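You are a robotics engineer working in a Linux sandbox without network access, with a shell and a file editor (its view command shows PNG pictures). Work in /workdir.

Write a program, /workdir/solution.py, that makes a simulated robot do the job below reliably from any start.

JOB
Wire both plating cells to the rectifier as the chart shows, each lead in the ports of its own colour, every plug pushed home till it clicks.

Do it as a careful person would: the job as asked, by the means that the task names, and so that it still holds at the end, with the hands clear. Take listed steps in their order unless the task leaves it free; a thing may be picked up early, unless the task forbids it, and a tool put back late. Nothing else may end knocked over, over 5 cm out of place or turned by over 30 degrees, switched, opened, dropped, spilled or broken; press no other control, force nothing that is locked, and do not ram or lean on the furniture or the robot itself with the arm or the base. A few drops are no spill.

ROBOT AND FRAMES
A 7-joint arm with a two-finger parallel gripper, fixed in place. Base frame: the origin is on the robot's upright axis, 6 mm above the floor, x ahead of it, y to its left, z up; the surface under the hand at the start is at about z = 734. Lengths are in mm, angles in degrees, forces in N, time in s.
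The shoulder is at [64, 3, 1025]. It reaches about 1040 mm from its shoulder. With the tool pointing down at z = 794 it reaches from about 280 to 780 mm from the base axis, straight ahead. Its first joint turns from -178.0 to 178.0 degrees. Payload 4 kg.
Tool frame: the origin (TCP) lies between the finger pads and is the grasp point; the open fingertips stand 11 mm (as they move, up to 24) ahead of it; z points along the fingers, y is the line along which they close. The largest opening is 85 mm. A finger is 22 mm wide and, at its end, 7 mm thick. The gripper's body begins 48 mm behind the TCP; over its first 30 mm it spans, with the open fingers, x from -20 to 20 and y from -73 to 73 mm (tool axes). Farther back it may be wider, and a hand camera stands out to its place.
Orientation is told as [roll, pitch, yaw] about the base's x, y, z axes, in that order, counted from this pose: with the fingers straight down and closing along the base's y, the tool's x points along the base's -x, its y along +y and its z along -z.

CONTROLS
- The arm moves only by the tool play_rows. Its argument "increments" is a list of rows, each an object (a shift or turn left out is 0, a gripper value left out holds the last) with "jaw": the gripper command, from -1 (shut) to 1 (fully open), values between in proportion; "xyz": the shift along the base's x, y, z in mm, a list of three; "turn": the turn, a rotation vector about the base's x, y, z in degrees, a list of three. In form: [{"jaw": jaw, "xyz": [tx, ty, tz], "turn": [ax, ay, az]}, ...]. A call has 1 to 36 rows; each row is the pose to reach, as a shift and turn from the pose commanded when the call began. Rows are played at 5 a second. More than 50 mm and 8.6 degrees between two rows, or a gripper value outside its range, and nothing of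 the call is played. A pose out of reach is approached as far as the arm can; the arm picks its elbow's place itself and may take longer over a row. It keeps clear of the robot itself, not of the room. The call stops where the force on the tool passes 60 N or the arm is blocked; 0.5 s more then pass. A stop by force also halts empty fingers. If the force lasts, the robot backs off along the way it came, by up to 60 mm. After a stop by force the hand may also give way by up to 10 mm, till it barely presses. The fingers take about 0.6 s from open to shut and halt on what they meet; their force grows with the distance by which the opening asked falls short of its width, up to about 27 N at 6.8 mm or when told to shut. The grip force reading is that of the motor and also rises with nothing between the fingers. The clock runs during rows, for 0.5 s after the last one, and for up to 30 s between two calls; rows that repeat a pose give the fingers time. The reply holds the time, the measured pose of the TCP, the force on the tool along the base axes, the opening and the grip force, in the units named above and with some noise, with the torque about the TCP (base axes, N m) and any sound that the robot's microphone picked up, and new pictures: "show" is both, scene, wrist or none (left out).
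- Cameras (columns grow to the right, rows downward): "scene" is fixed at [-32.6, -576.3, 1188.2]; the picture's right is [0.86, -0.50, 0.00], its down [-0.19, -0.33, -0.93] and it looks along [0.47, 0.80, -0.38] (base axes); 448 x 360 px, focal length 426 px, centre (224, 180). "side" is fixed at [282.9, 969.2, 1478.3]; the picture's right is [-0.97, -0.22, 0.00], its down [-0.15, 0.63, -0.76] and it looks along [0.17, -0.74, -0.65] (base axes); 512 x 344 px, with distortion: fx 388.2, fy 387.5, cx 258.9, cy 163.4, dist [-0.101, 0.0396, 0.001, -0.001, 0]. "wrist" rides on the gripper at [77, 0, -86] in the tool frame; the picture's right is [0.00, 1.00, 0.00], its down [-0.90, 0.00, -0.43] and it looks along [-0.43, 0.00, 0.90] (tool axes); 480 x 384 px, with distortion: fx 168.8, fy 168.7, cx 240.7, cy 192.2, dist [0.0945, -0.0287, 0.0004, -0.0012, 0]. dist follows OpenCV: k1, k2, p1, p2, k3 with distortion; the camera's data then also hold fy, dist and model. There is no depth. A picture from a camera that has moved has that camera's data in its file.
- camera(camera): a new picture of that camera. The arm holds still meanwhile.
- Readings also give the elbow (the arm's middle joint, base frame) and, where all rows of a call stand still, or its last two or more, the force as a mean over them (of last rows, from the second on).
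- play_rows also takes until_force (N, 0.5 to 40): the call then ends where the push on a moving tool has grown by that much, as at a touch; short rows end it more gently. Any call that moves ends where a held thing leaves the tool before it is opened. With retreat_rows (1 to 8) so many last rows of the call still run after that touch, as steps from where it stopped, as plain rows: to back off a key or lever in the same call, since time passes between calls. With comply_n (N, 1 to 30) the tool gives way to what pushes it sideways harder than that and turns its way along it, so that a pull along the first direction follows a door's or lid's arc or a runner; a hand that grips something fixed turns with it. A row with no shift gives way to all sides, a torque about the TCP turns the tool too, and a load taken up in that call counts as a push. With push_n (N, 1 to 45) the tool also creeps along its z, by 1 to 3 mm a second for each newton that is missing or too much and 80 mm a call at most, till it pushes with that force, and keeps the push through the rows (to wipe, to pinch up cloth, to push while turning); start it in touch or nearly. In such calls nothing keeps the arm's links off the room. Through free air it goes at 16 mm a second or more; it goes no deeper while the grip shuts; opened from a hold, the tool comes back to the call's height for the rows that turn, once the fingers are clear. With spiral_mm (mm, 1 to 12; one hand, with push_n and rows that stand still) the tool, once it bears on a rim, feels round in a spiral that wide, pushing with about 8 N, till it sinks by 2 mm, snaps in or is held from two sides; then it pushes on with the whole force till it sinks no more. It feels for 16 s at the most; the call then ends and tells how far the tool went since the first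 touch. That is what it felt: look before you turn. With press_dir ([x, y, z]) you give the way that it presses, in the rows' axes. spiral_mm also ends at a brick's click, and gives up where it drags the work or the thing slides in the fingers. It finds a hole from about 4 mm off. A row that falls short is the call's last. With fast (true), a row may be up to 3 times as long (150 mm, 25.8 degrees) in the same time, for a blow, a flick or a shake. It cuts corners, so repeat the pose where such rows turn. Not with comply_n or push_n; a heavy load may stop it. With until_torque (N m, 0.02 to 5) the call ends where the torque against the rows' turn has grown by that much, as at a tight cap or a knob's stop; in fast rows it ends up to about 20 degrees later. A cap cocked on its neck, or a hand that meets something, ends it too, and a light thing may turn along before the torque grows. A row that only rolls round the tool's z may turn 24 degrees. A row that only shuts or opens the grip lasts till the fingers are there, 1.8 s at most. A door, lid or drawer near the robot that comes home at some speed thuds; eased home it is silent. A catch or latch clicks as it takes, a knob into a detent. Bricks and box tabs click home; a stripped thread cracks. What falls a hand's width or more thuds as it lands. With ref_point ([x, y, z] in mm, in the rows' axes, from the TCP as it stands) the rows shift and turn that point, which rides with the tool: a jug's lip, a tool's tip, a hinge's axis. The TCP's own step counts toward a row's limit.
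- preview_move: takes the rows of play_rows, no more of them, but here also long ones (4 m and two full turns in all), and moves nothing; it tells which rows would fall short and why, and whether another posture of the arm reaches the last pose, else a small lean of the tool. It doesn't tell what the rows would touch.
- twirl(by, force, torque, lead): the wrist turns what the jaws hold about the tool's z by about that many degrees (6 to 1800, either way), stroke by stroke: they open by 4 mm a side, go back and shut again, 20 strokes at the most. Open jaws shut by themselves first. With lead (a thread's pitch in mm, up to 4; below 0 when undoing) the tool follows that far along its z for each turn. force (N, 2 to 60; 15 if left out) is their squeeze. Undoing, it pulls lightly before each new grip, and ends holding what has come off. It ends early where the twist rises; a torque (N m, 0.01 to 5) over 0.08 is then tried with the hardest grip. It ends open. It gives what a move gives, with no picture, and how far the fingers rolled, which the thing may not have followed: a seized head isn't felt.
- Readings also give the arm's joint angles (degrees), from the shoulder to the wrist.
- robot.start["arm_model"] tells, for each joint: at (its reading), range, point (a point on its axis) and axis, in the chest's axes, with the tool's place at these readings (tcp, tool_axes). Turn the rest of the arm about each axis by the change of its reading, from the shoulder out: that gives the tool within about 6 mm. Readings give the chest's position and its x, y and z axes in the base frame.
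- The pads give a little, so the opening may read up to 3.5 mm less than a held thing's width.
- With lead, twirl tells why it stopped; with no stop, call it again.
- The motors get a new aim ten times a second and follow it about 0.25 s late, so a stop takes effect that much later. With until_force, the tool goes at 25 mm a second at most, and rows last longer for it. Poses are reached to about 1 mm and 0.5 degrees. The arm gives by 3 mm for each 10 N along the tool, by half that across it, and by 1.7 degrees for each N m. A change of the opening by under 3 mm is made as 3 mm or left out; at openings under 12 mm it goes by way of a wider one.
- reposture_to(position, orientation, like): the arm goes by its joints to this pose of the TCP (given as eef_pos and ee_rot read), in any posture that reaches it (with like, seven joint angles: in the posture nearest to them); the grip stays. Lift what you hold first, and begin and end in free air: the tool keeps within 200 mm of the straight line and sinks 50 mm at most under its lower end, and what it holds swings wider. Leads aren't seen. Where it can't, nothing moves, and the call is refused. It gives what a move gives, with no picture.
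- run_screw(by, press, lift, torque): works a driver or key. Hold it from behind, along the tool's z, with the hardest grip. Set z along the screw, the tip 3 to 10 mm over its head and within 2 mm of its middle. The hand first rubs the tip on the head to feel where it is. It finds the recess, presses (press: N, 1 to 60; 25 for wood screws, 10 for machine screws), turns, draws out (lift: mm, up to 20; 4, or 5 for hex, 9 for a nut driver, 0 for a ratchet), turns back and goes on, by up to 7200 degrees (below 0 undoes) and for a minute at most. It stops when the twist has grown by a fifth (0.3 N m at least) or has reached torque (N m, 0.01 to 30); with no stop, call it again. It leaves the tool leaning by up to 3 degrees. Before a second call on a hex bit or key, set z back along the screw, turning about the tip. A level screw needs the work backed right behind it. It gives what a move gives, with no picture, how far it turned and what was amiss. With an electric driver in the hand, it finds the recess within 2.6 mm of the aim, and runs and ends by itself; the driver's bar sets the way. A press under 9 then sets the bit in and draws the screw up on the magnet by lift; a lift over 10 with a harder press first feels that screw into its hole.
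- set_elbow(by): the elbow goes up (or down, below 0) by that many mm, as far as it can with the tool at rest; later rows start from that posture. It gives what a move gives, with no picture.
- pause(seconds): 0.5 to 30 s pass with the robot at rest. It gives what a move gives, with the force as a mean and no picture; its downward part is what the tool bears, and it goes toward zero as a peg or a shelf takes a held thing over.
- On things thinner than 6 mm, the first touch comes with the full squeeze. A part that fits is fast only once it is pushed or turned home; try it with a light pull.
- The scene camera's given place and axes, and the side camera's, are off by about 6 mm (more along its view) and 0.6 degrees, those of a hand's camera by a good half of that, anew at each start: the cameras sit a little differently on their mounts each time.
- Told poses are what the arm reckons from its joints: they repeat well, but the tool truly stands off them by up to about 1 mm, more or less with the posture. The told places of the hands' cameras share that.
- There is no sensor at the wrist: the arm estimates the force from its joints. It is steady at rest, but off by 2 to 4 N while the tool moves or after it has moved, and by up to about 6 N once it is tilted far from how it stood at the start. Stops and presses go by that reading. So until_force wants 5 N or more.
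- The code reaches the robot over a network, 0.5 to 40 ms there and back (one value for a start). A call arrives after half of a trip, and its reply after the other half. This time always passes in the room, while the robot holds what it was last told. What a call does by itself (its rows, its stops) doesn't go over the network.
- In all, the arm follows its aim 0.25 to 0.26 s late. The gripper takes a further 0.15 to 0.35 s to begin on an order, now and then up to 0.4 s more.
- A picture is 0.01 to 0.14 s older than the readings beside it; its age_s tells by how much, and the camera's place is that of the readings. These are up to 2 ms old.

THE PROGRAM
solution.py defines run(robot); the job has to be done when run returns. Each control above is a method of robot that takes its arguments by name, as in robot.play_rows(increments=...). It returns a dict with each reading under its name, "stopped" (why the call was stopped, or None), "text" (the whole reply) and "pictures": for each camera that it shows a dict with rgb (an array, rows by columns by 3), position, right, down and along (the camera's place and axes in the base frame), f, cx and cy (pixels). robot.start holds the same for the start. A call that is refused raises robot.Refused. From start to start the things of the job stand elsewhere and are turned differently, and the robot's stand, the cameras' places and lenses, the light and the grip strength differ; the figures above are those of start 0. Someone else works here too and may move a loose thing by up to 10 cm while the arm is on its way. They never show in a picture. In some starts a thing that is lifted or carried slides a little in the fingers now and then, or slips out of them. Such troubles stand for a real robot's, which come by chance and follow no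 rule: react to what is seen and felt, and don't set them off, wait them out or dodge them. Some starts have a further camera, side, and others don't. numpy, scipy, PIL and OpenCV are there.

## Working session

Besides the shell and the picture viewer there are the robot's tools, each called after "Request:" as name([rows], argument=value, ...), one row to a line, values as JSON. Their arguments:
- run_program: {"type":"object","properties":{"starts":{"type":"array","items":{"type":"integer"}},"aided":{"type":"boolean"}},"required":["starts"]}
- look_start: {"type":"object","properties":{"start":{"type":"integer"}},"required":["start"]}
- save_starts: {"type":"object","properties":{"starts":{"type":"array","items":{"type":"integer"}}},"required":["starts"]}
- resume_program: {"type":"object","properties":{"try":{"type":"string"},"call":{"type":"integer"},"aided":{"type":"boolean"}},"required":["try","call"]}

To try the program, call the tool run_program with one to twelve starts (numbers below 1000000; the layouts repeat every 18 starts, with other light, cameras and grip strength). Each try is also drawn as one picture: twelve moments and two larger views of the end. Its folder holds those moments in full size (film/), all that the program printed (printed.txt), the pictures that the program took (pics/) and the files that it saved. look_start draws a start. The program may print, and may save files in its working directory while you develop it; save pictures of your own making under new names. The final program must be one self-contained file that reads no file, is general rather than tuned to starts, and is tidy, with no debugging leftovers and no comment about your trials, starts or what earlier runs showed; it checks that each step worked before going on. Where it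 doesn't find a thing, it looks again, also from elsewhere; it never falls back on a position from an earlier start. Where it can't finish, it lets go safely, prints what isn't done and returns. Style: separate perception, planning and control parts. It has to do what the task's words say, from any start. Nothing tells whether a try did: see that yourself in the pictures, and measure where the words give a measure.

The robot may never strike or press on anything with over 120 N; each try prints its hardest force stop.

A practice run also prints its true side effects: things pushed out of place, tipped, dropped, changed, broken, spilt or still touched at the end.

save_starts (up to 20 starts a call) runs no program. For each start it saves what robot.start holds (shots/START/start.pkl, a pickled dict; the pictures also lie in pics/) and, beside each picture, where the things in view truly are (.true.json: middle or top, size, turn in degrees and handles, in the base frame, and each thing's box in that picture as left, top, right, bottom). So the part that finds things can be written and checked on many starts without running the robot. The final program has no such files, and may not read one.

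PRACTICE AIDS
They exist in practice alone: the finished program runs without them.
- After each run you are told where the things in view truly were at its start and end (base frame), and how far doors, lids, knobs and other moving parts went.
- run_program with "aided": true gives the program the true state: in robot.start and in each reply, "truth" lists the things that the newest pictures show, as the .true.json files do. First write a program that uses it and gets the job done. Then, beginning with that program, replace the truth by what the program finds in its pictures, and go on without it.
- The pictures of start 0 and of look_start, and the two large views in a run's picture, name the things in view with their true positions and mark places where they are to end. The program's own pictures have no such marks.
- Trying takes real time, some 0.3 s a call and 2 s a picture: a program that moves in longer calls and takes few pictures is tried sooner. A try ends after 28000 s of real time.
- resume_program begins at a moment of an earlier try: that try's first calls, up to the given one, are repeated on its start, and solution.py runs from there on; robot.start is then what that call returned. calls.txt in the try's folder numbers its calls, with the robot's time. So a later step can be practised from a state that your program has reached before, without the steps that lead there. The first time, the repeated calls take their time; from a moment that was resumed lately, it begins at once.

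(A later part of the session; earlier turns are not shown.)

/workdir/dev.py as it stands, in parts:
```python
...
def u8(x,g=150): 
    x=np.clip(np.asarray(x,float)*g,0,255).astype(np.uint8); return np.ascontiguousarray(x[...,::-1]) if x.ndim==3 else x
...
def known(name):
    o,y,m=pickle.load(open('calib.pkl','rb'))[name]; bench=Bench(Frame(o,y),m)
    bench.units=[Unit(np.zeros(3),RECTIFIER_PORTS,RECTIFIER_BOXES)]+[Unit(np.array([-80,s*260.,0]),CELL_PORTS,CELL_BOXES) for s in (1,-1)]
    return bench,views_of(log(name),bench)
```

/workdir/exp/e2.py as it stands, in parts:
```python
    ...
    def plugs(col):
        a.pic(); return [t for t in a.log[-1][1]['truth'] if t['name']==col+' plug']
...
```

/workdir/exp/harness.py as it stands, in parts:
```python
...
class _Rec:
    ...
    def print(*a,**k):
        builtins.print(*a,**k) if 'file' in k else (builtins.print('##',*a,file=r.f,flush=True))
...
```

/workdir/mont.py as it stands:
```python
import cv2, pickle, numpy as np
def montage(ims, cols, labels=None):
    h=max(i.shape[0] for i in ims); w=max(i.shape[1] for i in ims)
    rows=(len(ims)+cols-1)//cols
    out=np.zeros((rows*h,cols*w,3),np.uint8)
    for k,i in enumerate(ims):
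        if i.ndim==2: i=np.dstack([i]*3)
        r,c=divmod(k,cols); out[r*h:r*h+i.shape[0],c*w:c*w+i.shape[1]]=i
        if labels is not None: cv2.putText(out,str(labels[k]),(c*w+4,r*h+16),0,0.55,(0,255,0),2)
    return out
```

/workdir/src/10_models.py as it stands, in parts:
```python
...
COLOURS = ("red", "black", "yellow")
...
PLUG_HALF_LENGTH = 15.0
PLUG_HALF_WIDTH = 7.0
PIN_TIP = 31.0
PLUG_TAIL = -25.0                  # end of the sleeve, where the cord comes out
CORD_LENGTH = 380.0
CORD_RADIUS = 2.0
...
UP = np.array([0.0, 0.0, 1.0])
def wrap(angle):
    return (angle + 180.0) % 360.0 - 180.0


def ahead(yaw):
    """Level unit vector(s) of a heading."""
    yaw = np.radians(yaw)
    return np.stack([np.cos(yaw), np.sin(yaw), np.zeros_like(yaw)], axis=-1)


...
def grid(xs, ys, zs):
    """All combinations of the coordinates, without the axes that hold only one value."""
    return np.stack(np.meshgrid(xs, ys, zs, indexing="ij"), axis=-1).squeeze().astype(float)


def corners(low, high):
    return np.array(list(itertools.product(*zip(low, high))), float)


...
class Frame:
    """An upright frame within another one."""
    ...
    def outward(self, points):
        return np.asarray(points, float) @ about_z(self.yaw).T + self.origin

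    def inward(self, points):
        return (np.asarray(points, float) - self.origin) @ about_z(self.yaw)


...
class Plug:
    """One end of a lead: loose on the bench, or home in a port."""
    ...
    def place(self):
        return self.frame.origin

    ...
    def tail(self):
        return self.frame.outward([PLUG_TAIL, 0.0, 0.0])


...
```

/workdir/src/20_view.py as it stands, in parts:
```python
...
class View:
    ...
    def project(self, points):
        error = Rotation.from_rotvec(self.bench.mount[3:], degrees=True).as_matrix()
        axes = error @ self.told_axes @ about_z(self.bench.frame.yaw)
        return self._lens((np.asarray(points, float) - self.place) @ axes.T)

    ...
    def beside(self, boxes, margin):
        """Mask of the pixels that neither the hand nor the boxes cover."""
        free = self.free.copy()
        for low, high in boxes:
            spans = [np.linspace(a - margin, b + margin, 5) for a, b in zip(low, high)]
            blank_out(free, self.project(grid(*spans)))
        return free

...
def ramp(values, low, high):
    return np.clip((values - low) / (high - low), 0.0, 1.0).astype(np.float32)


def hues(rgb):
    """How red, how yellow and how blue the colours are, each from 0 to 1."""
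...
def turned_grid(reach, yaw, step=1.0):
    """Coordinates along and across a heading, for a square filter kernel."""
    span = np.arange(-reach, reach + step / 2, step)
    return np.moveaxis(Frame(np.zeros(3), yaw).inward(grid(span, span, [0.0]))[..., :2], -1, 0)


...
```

View /workdir/v/a.png

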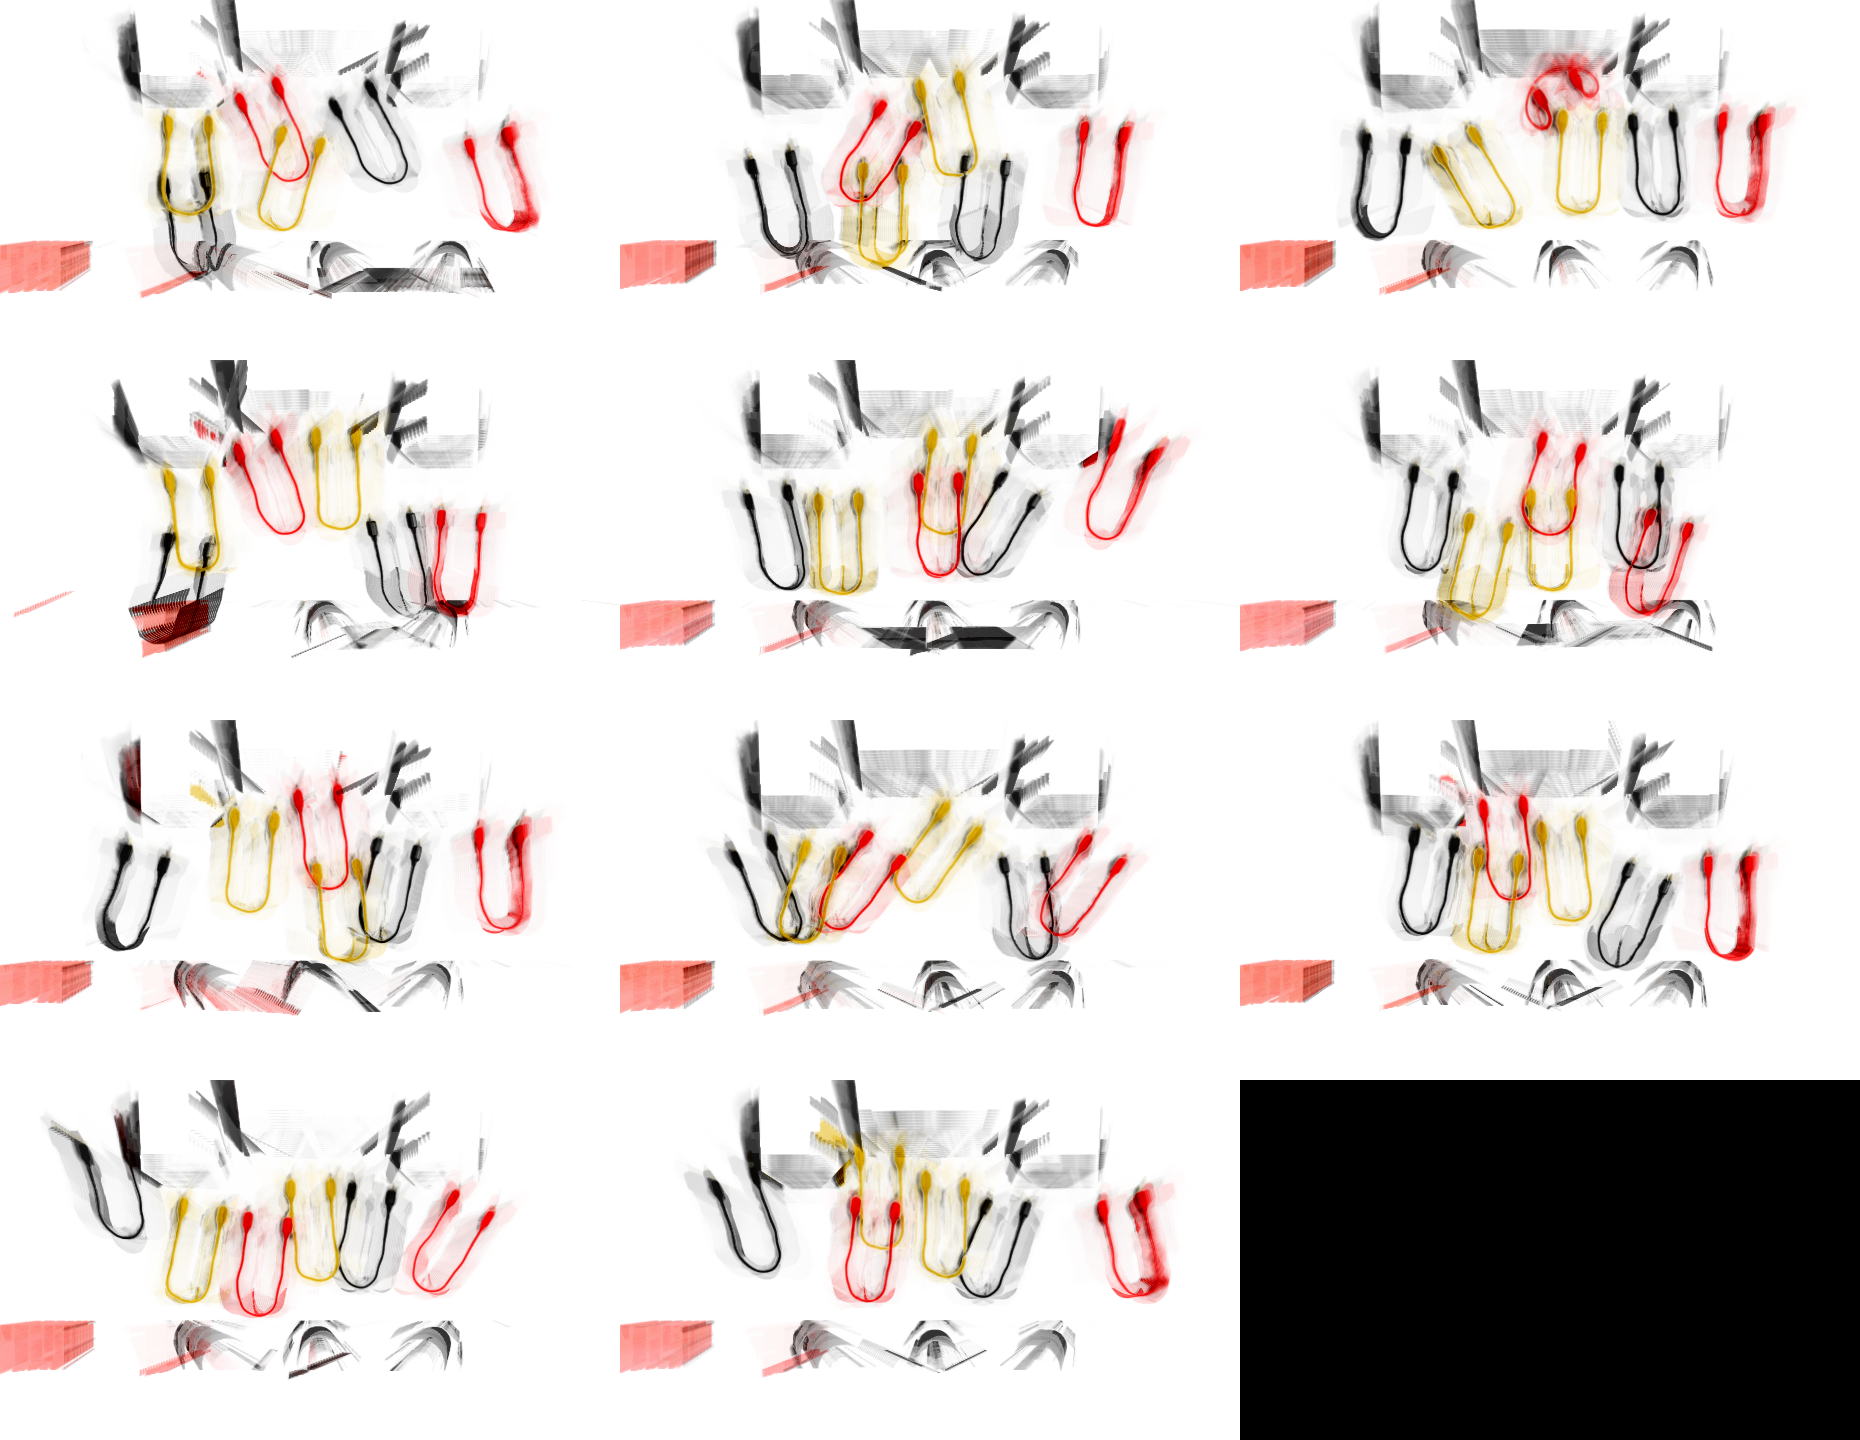

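```bash
cd /workdir && cat > src/40_leads.py <<'E'


# ---- The leads -----------------------------------------------------------------------

def lead_colours(view, width):
    """For each pixel, how much it looks like each of the COLOURS; dark counts up to that width."""
    rgb = cv2.GaussianBlur(view.rgb, (0, 0), 0.5)
    red, yellow, _ = hues(rgb)
    size = 2 * int(width / 2 * view.picture["f"] / view.place[2]) + 5
    light = rgb.max(axis=-1)
    ground = cv2.morphologyEx(cv2.GaussianBlur(light, (0, 0), 1.0), cv2.MORPH_CLOSE,
                              cv2.getStructuringElement(cv2.MORPH_ELLIPSE, (size, size)))
    grey = ramp((light - rgb.min(axis=-1)) / (light + 0.08), 0.32, 0.16)
    return np.dstack([red, ramp(light / (ground + 1e-3), 0.9, 0.62) * grey, yellow])


class LeadMap:
    """The bench seen from above: where the views agree on a lead's colour, and at what height."""

    CELL = 2.0
    XS, YS = np.arange(-600.0, 80.0, CELL), np.arange(-640.0, 640.0, CELL)
    HEIGHTS = CORD_RADIUS + np.arange(-40.0, 61.0, 5.0)

    def __init__(self, views):
        self.views = views
        self.plane = grid(self.XS, self.YS, [0.0])
        self.plugs = self._layer(self._flattened(32.0), PLUG_HALF_WIDTH, 0.0)
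        flats = self._flattened(8.0)
        layers = np.array([self._layer(flats, z, 0.0 if z == CORD_RADIUS else 0.8) for z in self.HEIGHTS])
        self.cords, self.heights = layers.max(axis=0), self.HEIGHTS[layers.argmax(axis=0)]

    def _flattened(self, width):
        """Each view laid onto the bench top: its weighted colours, and the weight."""
        flats = []
        for view in self.views:
            colours, seen = view.read(self.plane, lead_colours(view, width), view.beside(view.bench.boxes, 3.0))
            weight = seen * (view.place[2] / np.linalg.norm(self.plane - view.place, axis=-1)) ** 3
            flats.append((np.dstack([np.sqrt(colours), np.ones_like(seen)]) * weight[..., None]).astype(np.float32))
        return flats

    def _layer(self, flats, z, doubt):
        """The views' vote at one height; the doubt is the part of the strongest vote that is left out."""
        votes = []
        for view, flat in zip(self.views, flats):
            scale = 1.0 - z / view.place[2]
            row, column = (1.0 - scale) * self._cells(view.place)
            votes.append(cv2.warpAffine(flat, np.array([[scale, 0, column], [0, scale, row]]), flat.shape[1::-1]))
        total, left_out = np.sum(votes, axis=0), doubt * np.max(votes, axis=0)[..., :3]
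        return ((total[..., :3] - left_out) / (total[..., 3:] - left_out + 0.03 + 0.2 * doubt)) ** 2

    def _cells(self, points):
        return np.moveaxis((points[..., :2] - [self.XS[0], self.YS[0]]) / self.CELL, -1, 0)

    def read(self, layer, colour, points):
        return ndimage.map_coordinates(layer[..., COLOURS.index(colour)], self._cells(points), order=1)


def plug_like_spots(lead_map, colour, count):
    """Frames of the blobs that look most like a plug's body, with a cord at one end only."""
    image = lead_map.plugs[..., COLOURS.index(colour)]
    yaws, scores = np.arange(-180.0, 180.0, 10.0), []
    for yaw in yaws:
        along, across = turned_grid(56, yaw, lead_map.CELL)
        across = np.abs(across)
        body = (np.abs(along) < PLUG_HALF_LENGTH - 1) & (across < PLUG_HALF_WIDTH - 1)
        shoulders = (np.abs(np.abs(along) - PLUG_HALF_LENGTH - 11) < 5) & (np.abs(across - 8) < 3)
        flanks = (np.abs(along) < PLUG_HALF_LENGTH) & (np.abs(across - PLUG_HALF_WIDTH - 7) < 2)
        cord, beyond = (np.abs(along + 27) < 10) & (across < 2), (np.abs(along - 32) < 10) & (across < 2)
        parts = ((body, 1.0), (shoulders, -0.7), (flanks, -0.4), (cord, 0.2), (beyond, -0.2))
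        kernel = sum(weight * part / part.sum() for part, weight in parts)
        scores.append(cv2.filter2D(image, -1, kernel.astype(np.float32)))
    score, which = np.max(scores, axis=0), np.argmax(scores, axis=0)
    spots = []
    while len(spots) < count and score.max() > 0.25:
        cell = np.unravel_index(score.argmax(), score.shape)
        spots.append(Frame(lead_map.plane[cell] + PLUG_HALF_WIDTH * UP, yaws[which[cell]]))
        score[(np.abs(spots[-1].inward(lead_map.plane)[..., :2]) < [27, 12]).all(axis=-1)] = 0.0
    return spots


def depth_inside(outline, pixels):
    """How far the pixels lie inside the convex hull of the outline's points."""
    hull = outline[cv2.convexHull(outline.astype(np.float32), returnPoints=False).ravel()]
    edges = np.roll(hull, -1, axis=0) - hull
    normals = edges[:, ::-1] * [-1, 1] / (np.linalg.norm(edges, axis=1, keepdims=True) + 1e-9)
    return (pixels @ normals.T - (hull * normals).sum(axis=1)).min(axis=1)


class Silhouette:
    """The pixels around a plug in one view, to be compared with the plug's shape."""

    BODY = corners((-PLUG_HALF_LENGTH, -6.7, -6.5), (PLUG_HALF_LENGTH, 6.7, 6.5))
    SLEEVE = np.vstack([corners((-15, -4, -3), (-14, 4, 3)), corners((PLUG_TAIL - 4, -2, -2), (PLUG_TAIL, 2, 1))])
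    PIN = corners((PLUG_HALF_LENGTH, -3, -3), (PIN_TIP, 3, 3))

    def __init__(self, view, colours, seen, colour, frame):
        self.view = view
        outline = view.project(frame.outward(1.8 * self.BODY))
        low, high = np.clip([outline.min(axis=0), outline.max(axis=0) + 1], 0, seen.shape[::-1]).astype(int)
        rows, columns = np.mgrid[low[1]:high[1], low[0]:high[0]].reshape(2, -1)
        own = colours[rows, columns, COLOURS.index(colour)]
        covered = sum(colours[rows, columns, COLOURS.index(other)] for other in ("red", "yellow") if other != colour)
        pixels = np.column_stack([columns, rows])
        keep = (seen[rows, columns] > 0) & (covered < 0.3) & (depth_inside(outline, pixels) > 0)
        self.pixels, self.values = pixels[keep], own[keep]

    def shape(self, frame):
        """For each pixel, how far the plug's body and sleeve cover it, and how much it counts."""
        body, sleeve, pin = (depth_inside(self.view.project(frame.outward(part)), self.pixels)
                             for part in (self.BODY, self.SLEEVE, self.PIN))
        cover = 0.5 + 0.5 * np.tanh(np.maximum(body, sleeve))
        return cover, 1.0 - (0.5 + 0.5 * np.tanh(pin)) * (1.0 - cover)

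    def misses(self, frame):
        cover, weight = self.shape(frame)
        return (self.values - cover) * weight


def fit_plug(evidence, colour, frame):
    """The plug lying near a frame, fitted to (view, colours, seen) of some views, with a score from 0 to 1."""
    def moved(x):
        return Frame(frame.origin + [x[0], x[1], 0.0], frame.yaw + 3.0 * x[2])

    for _ in range(2):
        patches = [Silhouette(*each, colour, frame) for each in evidence]
        patches = [patch for patch in patches if len(patch.values) > 60]
        patches = sorted(patches, key=lambda patch: np.linalg.norm(patch.view.place - frame.origin))[:3]
        if not patches:
            return Plug(colour, frame, 0.0)
        fit = least_squares(lambda x: np.concatenate([0.05 * x, *[patch.misses(moved(x)) for patch in patches]]),
                            np.full(3, 1.0), diff_step=0.02, xtol=0.01, max_nfev=15)
        frame = moved(fit.x)
    values = np.concatenate([patch.values for patch in patches])
    cover, weight = np.concatenate([patch.shape(frame) for patch in patches], axis=1)
    inside, outside = cover ** 4, (1.0 - cover) ** 4 * weight
    return Plug(colour, frame, values @ inside / (inside.sum() + 5.0) - values @ outside / (outside.sum() + 5.0))


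def trace_cord(lead_map, plug, others):
    """Follow the cord from a plug by a beam search over smooth curves.

    Returns {plug reached, or None for an open end: (cost, points)}.
    """
    step, turns = 5.0, np.array([0.0, -5.0, 5.0, -11.0, 11.0, -19.0, 19.0, -30.0, 30.0])
    places, yaws, costs = plug.tail[None] * [1, 1, 0], np.array([plug.frame.yaw + 180.0]), np.zeros(1)
    history, ends = [], {}

    def path(index):
        points = []
        for layer, parents in reversed(history):
            points.append(layer[index])
            index = parents[index]
        return np.array([plug.tail, *reversed(points)])

    for length in np.arange(step, 1.1 * CORD_LENGTH, step):
        yaws = (yaws[:, None] + turns).ravel()
        places = np.repeat(places, len(turns), axis=0) + step * ahead(yaws)
        support = lead_map.read(lead_map.cords, plug.colour, places)
        costs = (costs[:, None] + (turns / 40.0) ** 2).ravel() + (1.0 - support) ** 3
        order = np.argsort(costs)
        keys = np.round(np.column_stack([places[order, :2] / 2.5, yaws[order] % 360 / 10])) @ [1e5, 1e2, 1]
        keep = order[np.sort(np.unique(keys, return_index=True)[1])[:1500]]
        places, yaws, costs = places[keep], yaws[keep], costs[keep]
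        history.append((places, keep // len(turns)))
        for other in others if length > 0.7 * CORD_LENGTH else []:
            totals = (costs + (np.linalg.norm((places - other.tail)[:, :2], axis=1) / 4.0) ** 2
                      + (wrap(yaws - other.frame.yaw) / 25.0) ** 2 + ((length - CORD_LENGTH) / 25.0) ** 2)
            if other not in ends or totals.min() < ends[other][0]:
                ends[other] = totals.min(), path(totals.argmin())
    ends[None] = costs[0], path(0)
    return ends
E
cat > t2.py <<'E'
from dev import *
ims=[]
def show(e): return np.clip(255*(1-e[...,0:1]*[1,1,0]-e[...,1:2]*[1,1,1]-e[...,2:3]*[1,.3,.1]),0,255).astype(np.uint8).copy()
for name in ['006_start0']+[f'007_start{k}' for k in (1,2,3,6,8,9,10,11,13,16)]:
    bench,V=known(name); t=time.time()
    m=LeadMap(V[13:20]); t1=time.time()
    T={tuple(t['centre']):t for v in V for t in v.truth if 'plug' in t['name']}.values()
    T=[Frame(bench.frame.inward(t['centre'])-3*ahead(t['yaw']+90-bench.frame.yaw),t['yaw']+90-bench.frame.yaw) for t in T]
    ev=[(v,lead_colours(v,32.),v.beside(bench.boxes,3.)) for v in m.views]
    im=show(m.cords)
    px=lambda p: np.round(np.moveaxis(m._cells(p),0,-1)[...,::-1]).astype(np.int32)
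    print(name)
    for c in COLOURS:
        P=[fit_plug(ev,c,f) for f in plug_like_spots(m,c,7)]
        o=[]
        for p in P:
            q=min(T,key=lambda f:np.linalg.norm(f.origin-p.place)); d=q.inward(p.place)
            e=trace_cord(m,p,[x for x in P if x is not p]); e.pop(None); k=sorted(e,key=lambda k:e[k][0])
            o.append('%.2f'%p.score+('(%.1f %.1f %.0f)'%(d[0],d[1],wrap(p.frame.yaw-q.yaw)) if np.linalg.norm(d)<20 else '')+' %.0f/%.0f L%d'%(e[k[0]][0],min(999,e[k[1]][0]),5*len(e[k[0]][1])-5))
            if e[k[0]][0]<60: cv2.polylines(im,[px(e[k[0]][1])],False,(255,128,0),1)
            cv2.arrowedLine(im,px(p.tail),px(p.frame.outward([31,0,0])),(0,200,0),1,tipLength=.3)
        print('  ',c,' | '.join(o))
    print('   t',round(t1-t,1),round(time.time()-t1,1))
    ims.append(im[::-1,::-1])
cv2.imwrite('v/a.png',montage(ims,3))
E
python t2.py
```

```text
006_start0
   red 0.94(-0.2 0.9 1) 5/25 L365 | 0.93 4/188 L365 | 0.93(0.1 0.8 0) 5/27 L365 | 0.92 4/123 L365 | 0.87(-1.7 0.9 -179) 531/647 L415 | 0.89(-2.2 0.8 -180) 2565/999 L270 | 0.34 46/228 L270
   black 0.85(-1.6 2.7 2) 3/39 L365 | 0.86(0.1 1.5 2) 2/628 L365 | 0.75 79/999 L390 | 0.75 13/263 L400 | 0.70(-4.0 -0.2 -7) 3672/999 L415 | 0.69 74/999 L340 | 0.50 50/999 L345
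   yellow 0.93(-0.4 1.2 -0) 3/28 L365 | 0.93(-0.4 1.5 0) 3/26 L365 | 0.91(-0.1 1.1 -1) 3/277 L365 | 0.94(-0.6 1.2 -0) 3/999 L370 | 0.42(-0.6 -15.0 -4) 22/192 L365 | 0.38 34/72 L320 | 0.49(13.5 3.9 -14) 22/76 L355
   t 1.1 7.4
007_start1
   red 0.95(-0.8 0.9 -1) 3/999 L365 | 0.95(-1.5 1.0 -1) 2/999 L365 | 0.95 2/24 L365 | 0.94 2/21 L365 | 0.36 36/37 L285 | 0.86 2988/999 L270 | 0.88 43/52 L295
   black 0.79(-0.9 0.6 0) 2/999 L365 | 0.75(0.4 1.3 1) 2/999 L365 | 0.75(0.5 0.3 -0) 3/999 L365 | 0.60(-4.5 4.6 5) 3/999 L360 | 0.85 752/999 L330 | 0.73 534/999 L395 | 0.64 1379/999 L275
   yellow 0.94(-0.1 0.7 0) 2/20 L365 | 0.95(0.0 0.1 -1) 2/21 L365 | 0.92(-1.0 0.4 -0) 4/23 L365 | 0.91(-1.2 0.3 -1) 4/185 L365 | 0.43 96/140 L415 | 0.41 51/87 L415 | 0.86(-2.5 0.4 179) 5035/999 L270
   t 1.1 8.1
007_start2
   red 0.93 3/999 L365 | 0.93 3/999 L365 | 0.84(-1.3 -0.2 -1) 9/9 L360 | 0.86(-0.0 -1.9 -2) 9/20 L365 | 0.82(-2.3 -0.1 179) 9/12 L390 | 0.84(-0.9 -1.7 179) 11/24 L345 | 0.39 10/12 L395
   black 0.82(-0.1 0.3 -1) 2/999 L365 | 0.74(-0.1 1.6 1) 2/911 L365 | 0.78(-1.0 0.7 1) 3/136 L360 | 0.81(-2.0 0.1 1) 3/280 L360 | 0.78 132/360 L415 | 0.58 124/303 L270 | 0.75 351/448 L270
   yellow 0.94(-0.6 -0.7 -0) 3/23 L365 | 0.92(-0.0 -0.6 -0) 3/23 L365 | 0.91(-1.0 -0.3 -1) 3/702 L365 | 0.91(-1.1 -0.3 -0) 3/999 L365 | 0.86(-2.2 -0.8 -180) 3134/999 L270 | 0.87(-3.0 -0.7 180) 3650/999 L270 | 0.39 35/38 L290
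   t 1.1 7.7
007_start3
   red 0.94(-0.8 1.3 1) 2/24 L365 | 0.90 2/125 L365 | 0.94(-0.3 0.7 0) 2/199 L365 | 0.87 2/20 L365 | 0.88(-1.7 0.7 180) 57/313 L415 | 0.38 40/194 L275 | 0.37 33/58 L310
   black 0.75(-2.0 1.7 2) 9/999 L360 | 0.79(-0.0 1.2 1) 7/929 L365 | 0.86 341/511 L270 | 0.75(-0.2 1.3 1) 7/999 L365 | 0.65 4127/999 L270 | 0.58(-3.6 4.9 7) 9/999 L360 | 0.51 62/251 L285
   yellow 0.93(-1.7 1.5 -0) 2/190 L365 | 0.94(-1.9 1.6 -0) 2/9 L365 | 0.92(-2.1 1.8 0) 2/999 L365 | 0.93(-1.2 0.9 -0) 2/999 L365 | 0.47(15.0 -8.4 20) 24/211 L270 | 0.36 32/46 L315 | 0.47 10/196 L310
   t 1.1 7.7
007_start6
   red 0.95(-1.1 -0.1 -0) 2/182 L365 | 0.94(-1.6 -0.3 -1) 2/14 L365 | 0.92 2/999 L365 | 0.94 2/999 L365 | 0.45 24/176 L345 | 0.50 14/151 L295 | 0.36 30/41 L340
   black 0.87(-0.5 0.1 0) 2/999 L365 | 0.82(-0.1 1.1 1) 2/999 L370 | 0.81(-0.9 0.8 -0) 2/465 L365 | 0.78(-2.4 1.5 1) 2/138 L365 | 0.81 146/481 L415 | 0.77 477/675 L270 | 0.56 119/135 L270
   yellow 0.95(-0.4 -0.6 -1) 2/211 L365 | 0.94(-0.1 -0.4 -0) 2/102 L365 | 0.94(-1.4 0.0 -0) 3/25 L365 | 0.92(-1.9 0.2 -0) 3/24 L365 | 0.88(-3.1 0.3 180) 275/640 L415 | 0.89(-2.6 0.1 179) 287/624 L415 | 0.39 39/224 L280
   t 1.0 7.2
007_start8
   red 0.95 2/828 L365 | 0.95 2/999 L365 | 0.93(-1.7 1.8 -1) 7/35 L365 | 0.93(-1.6 2.0 -0) 7/42 L365 | 0.48 14/116 L330 | 0.36 104/153 L415 | 0.47 14/97 L330
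   black 0.81(-0.4 2.2 2) 3/115 L365 | 0.76(-3.8 4.6 4) 3/710 L365 | 0.82(-0.3 1.9 0) 3/118 L365 | 0.79(-2.2 2.6 2) 3/999 L365 | 0.79 571/596 L415 | 0.81 111/137 L415 | 0.49 149/400 L270
   yellow 0.93(-0.6 1.0 0) 4/24 L365 | 0.94(-0.7 0.6 0) 5/26 L365 | 0.95(-1.1 1.2 0) 2/221 L365 | 0.94(-0.9 1.6 1) 2/80 L365 | 0.43 23/30 L290 | 0.88(-2.5 0.5 -179) 207/427 L415 | 0.85(-2.6 1.0 -180) 108/215 L415
   t 1.0 7.3
007_start9
   red 0.94 3/24 L365 | 0.94 3/51 L365 | 0.93(-1.2 0.4 0) 4/25 L365 | 0.93(-0.8 0.6 -0) 4/25 L365 | 0.88(-2.3 0.4 -180) 266/632 L415 | 0.89(-1.9 0.7 180) 4263/999 L270 | 0.87 42/319 L415
   black 0.88(-0.8 0.6 -1) 2/550 L365 | 0.78(-0.1 1.0 1) 2/268 L365 | 0.83(-0.9 0.7 -0) 5/348 L365 | 0.77(-0.8 1.1 1) 5/267 L365 | 0.84 285/358 L415 | 0.68 240/611 L415 | 0.52 7172/999 L270
   yellow 0.93(0.4 -0.6 1) 3/23 L365 | 0.94(-0.7 1.1 -0) 3/21 L370 | 0.94(-0.3 1.2 0) 3/999 L365 | 0.95(-0.1 0.2 0) 3/243 L365 | 0.46 99/431 L415 | 0.86(-4.8 1.3 179) 272/659 L415 | 0.84(-3.1 -0.6 -179) 200/237 L415
   t 1.0 7.2
007_start10
   red 0.94(-0.4 1.9 1) 6/23 L365 | 0.94(-0.4 1.7 1) 6/24 L365 | 0.92 3/999 L365 | 0.90 3/999 L365 | 0.36 72/119 L415 | 0.47 288/351 L415 | 0.42 37/84 L415
   black 0.89(0.7 -0.1 -1) 6/674 L365 | 0.82(-0.1 0.3 1) 6/982 L365 | 0.74(0.9 0.8 2) 4/712 L365 | 0.74(0.6 0.1 -1) 4/600 L365 | 0.75 210/219 L270 | 0.79 612/655 L415 | 0.58 265/362 L270
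   yellow 0.92(-0.7 1.6 -0) 2/117 L365 | 0.91(-1.3 0.6 1) 2/159 L365 | 0.92(-1.3 2.1 -0) 3/637 L365 | 0.91(-1.7 2.1 0) 3/999 L365 | 0.42 31/40 L415 | 0.36 26/35 L415 | 0.40 33/126 L295
   t 1.0 7.4
007_start11
   red 0.93 2/211 L365 | 0.94 2/142 L365 | 0.93(-1.6 1.5 -0) 4/18 L365 | 0.94(-1.4 0.5 0) 4/18 L365 | 0.40 420/654 L415 | 0.46 401/721 L415 | 0.36 40/103 L280
   black 0.77(-3.2 3.1 4) 2/767 L360 | 0.72(-1.9 2.2 2) 2/999 L360 | 0.72(-0.5 0.9 1) 2/999 L365 | 0.68(-3.4 2.3 5) 3/578 L360 | 0.67 4771/999 L270 | 0.53 132/381 L270 | 0.50 6728/999 L270
   yellow 0.93(-0.3 1.3 -1) 2/23 L365 | 0.92(-0.7 0.4 -0) 2/16 L365 | 0.92(-0.7 0.9 0) 3/19 L365 | 0.92(-1.1 0.8 -0) 3/82 L365 | 0.50 16/20 L290 | 0.86(-2.1 0.4 179) 166/234 L355 | 0.40 70/109 L415
   t 1.0 7.3
007_start13
   red 0.95(-0.3 0.2 -1) 2/186 L365 | 0.95(0.4 -0.2 0) 2/19 L365 | 0.95 2/25 L365 | 0.95 3/24 L365 | 0.88 62/343 L415 | 0.88 444/739 L415 | 0.39 57/318 L415
   black 0.86(-2.7 2.4 0) 5/97 L360 | 0.85(-0.9 1.5 1) 5/372 L360 | 0.87(-2.9 -0.8 -2) 8/999 L325 | 0.82 95/375 L415 | 0.55 7/999 L325 | 0.50 7442/999 L270 | 0.77 488/581 L415
   yellow 0.93(-1.2 0.6 -0) 3/19 L365 | 0.92(-1.1 0.1 0) 3/20 L365 | 0.94(-0.5 -0.5 0) 2/196 L365 | 0.94(-1.0 0.5 0) 2/20 L365 | 0.46 62/155 L415 | 0.40 78/153 L415 | 0.38 98/398 L415
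   t 1.3 7.3
007_start16
   red 0.94(-1.1 0.1 -1) 2/16 L365 | 0.95 3/31 L365 | 0.94(-1.3 0.0 1) 3/12 L365 | 0.95 3/266 L370 | 0.48 8/12 L385 | 0.38 7/55 L380 | 0.27 187/472 L270
   black 0.90(-3.5 0.0 -0) 27/84 L415 | 0.86(-1.6 0.6 -2) 7/237 L365 | 0.80(-2.8 0.6 0) 7/366 L365 | 0.79 240/805 L415 | 0.76 313/394 L270 | 0.62(0.5 -1.0 177) 2799/999 L270 | 0.31 221/999 L415
   yellow 0.92(-1.9 0.2 -0) 4/60 L365 | 0.92(-2.9 -0.4 -1) 4/19 L365 | 0.91(-2.4 0.3 -0) 6/623 L365 | 0.92(-2.3 -0.1 -1) 6/42 L365 | 0.40 31/108 L415 | 0.36 38/42 L270 | 0.41 35/60 L300
   t 1.0 7.0
```

View /workdir/v/a.png

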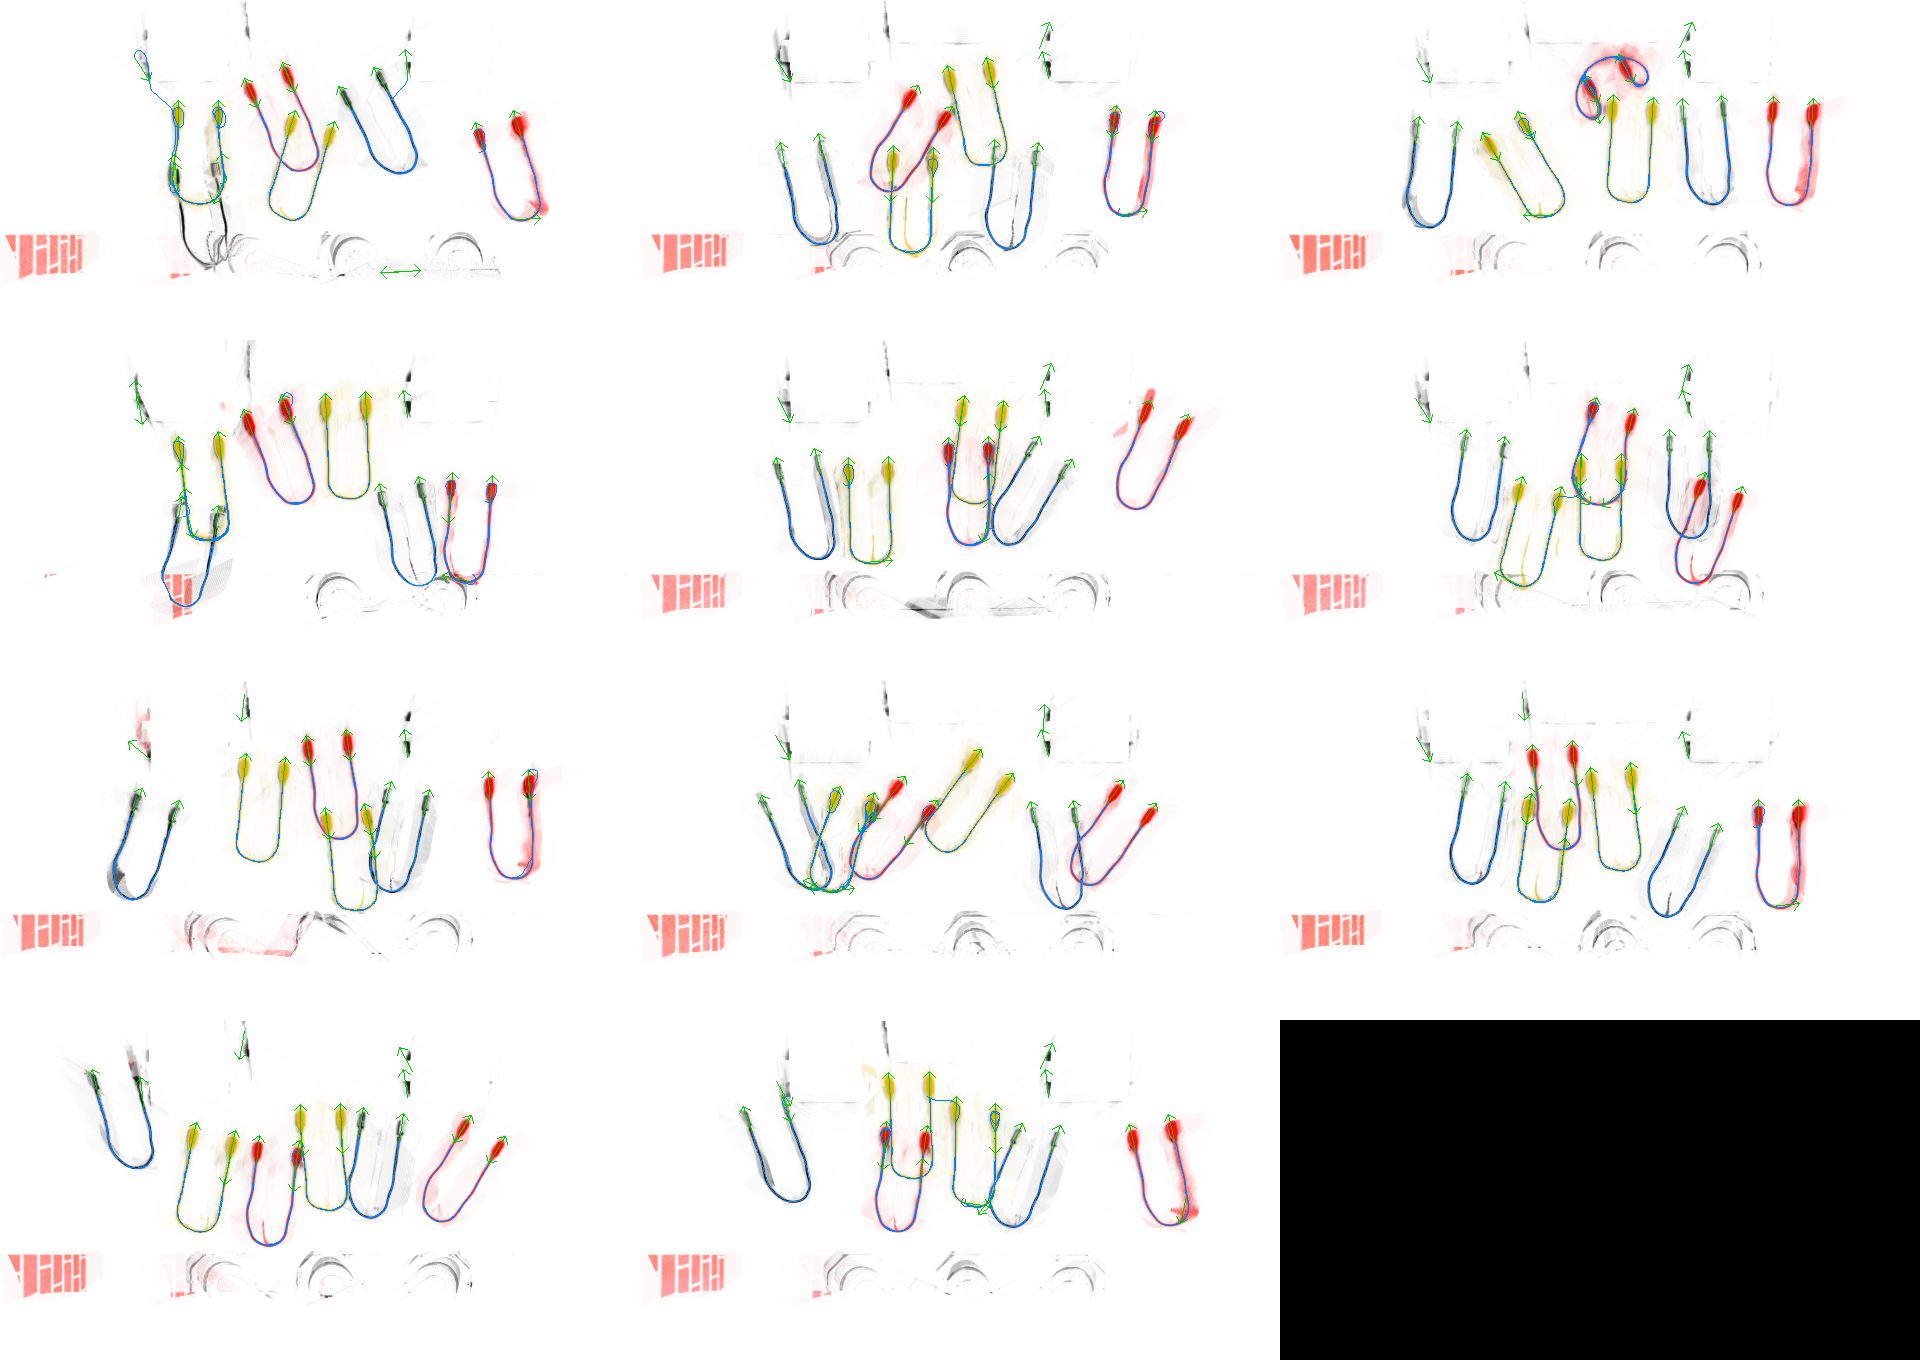

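```bash
cd /workdir && cat > t3.py <<'E'
from dev import *
ims=[];labs=[]
for name in ['006_start0']+[f'007_start{k}' for k in (1,3,8,11,13,16,2)]:
    bench,V=known(name)
    T={tuple(np.round(np.array(t['centre'])/8)):t for v in V for t in v.truth if ('black plug' if name[-2:]!='t2' else 'red plug') in t['name']}.values()
    T=sorted([bench.frame.inward(t['centre']) for t in T],key=lambda c:-c[1])
    for c in (T[1:3] if len(T)>2 else T):
        near=lambda vs:[v for v in sorted(vs,key=lambda v:np.linalg.norm(v.place-c)) if 15<v.project(c)[1]<300 and 0<v.project(c)[0]<479 and v.free[int(v.project(c)[1]),int(v.project(c)[0])]]
        for v in near(V[13:20])[:2]+near(V[20:-1])[:1]:
            r=int(45*169/np.linalg.norm(v.place-c)*1.2)
            ims.append(cv2.resize(cv2.getRectSubPix(u8(v.rgb,190),(2*r,2*r),tuple(map(float,v.project(c)))),(210,210),interpolation=cv2.INTER_CUBIC)); labs.append(name[9:])
cv2.imwrite('v/a.png',montage(ims,9,labs))
E
python t3.py
```

```text
(no output)
```

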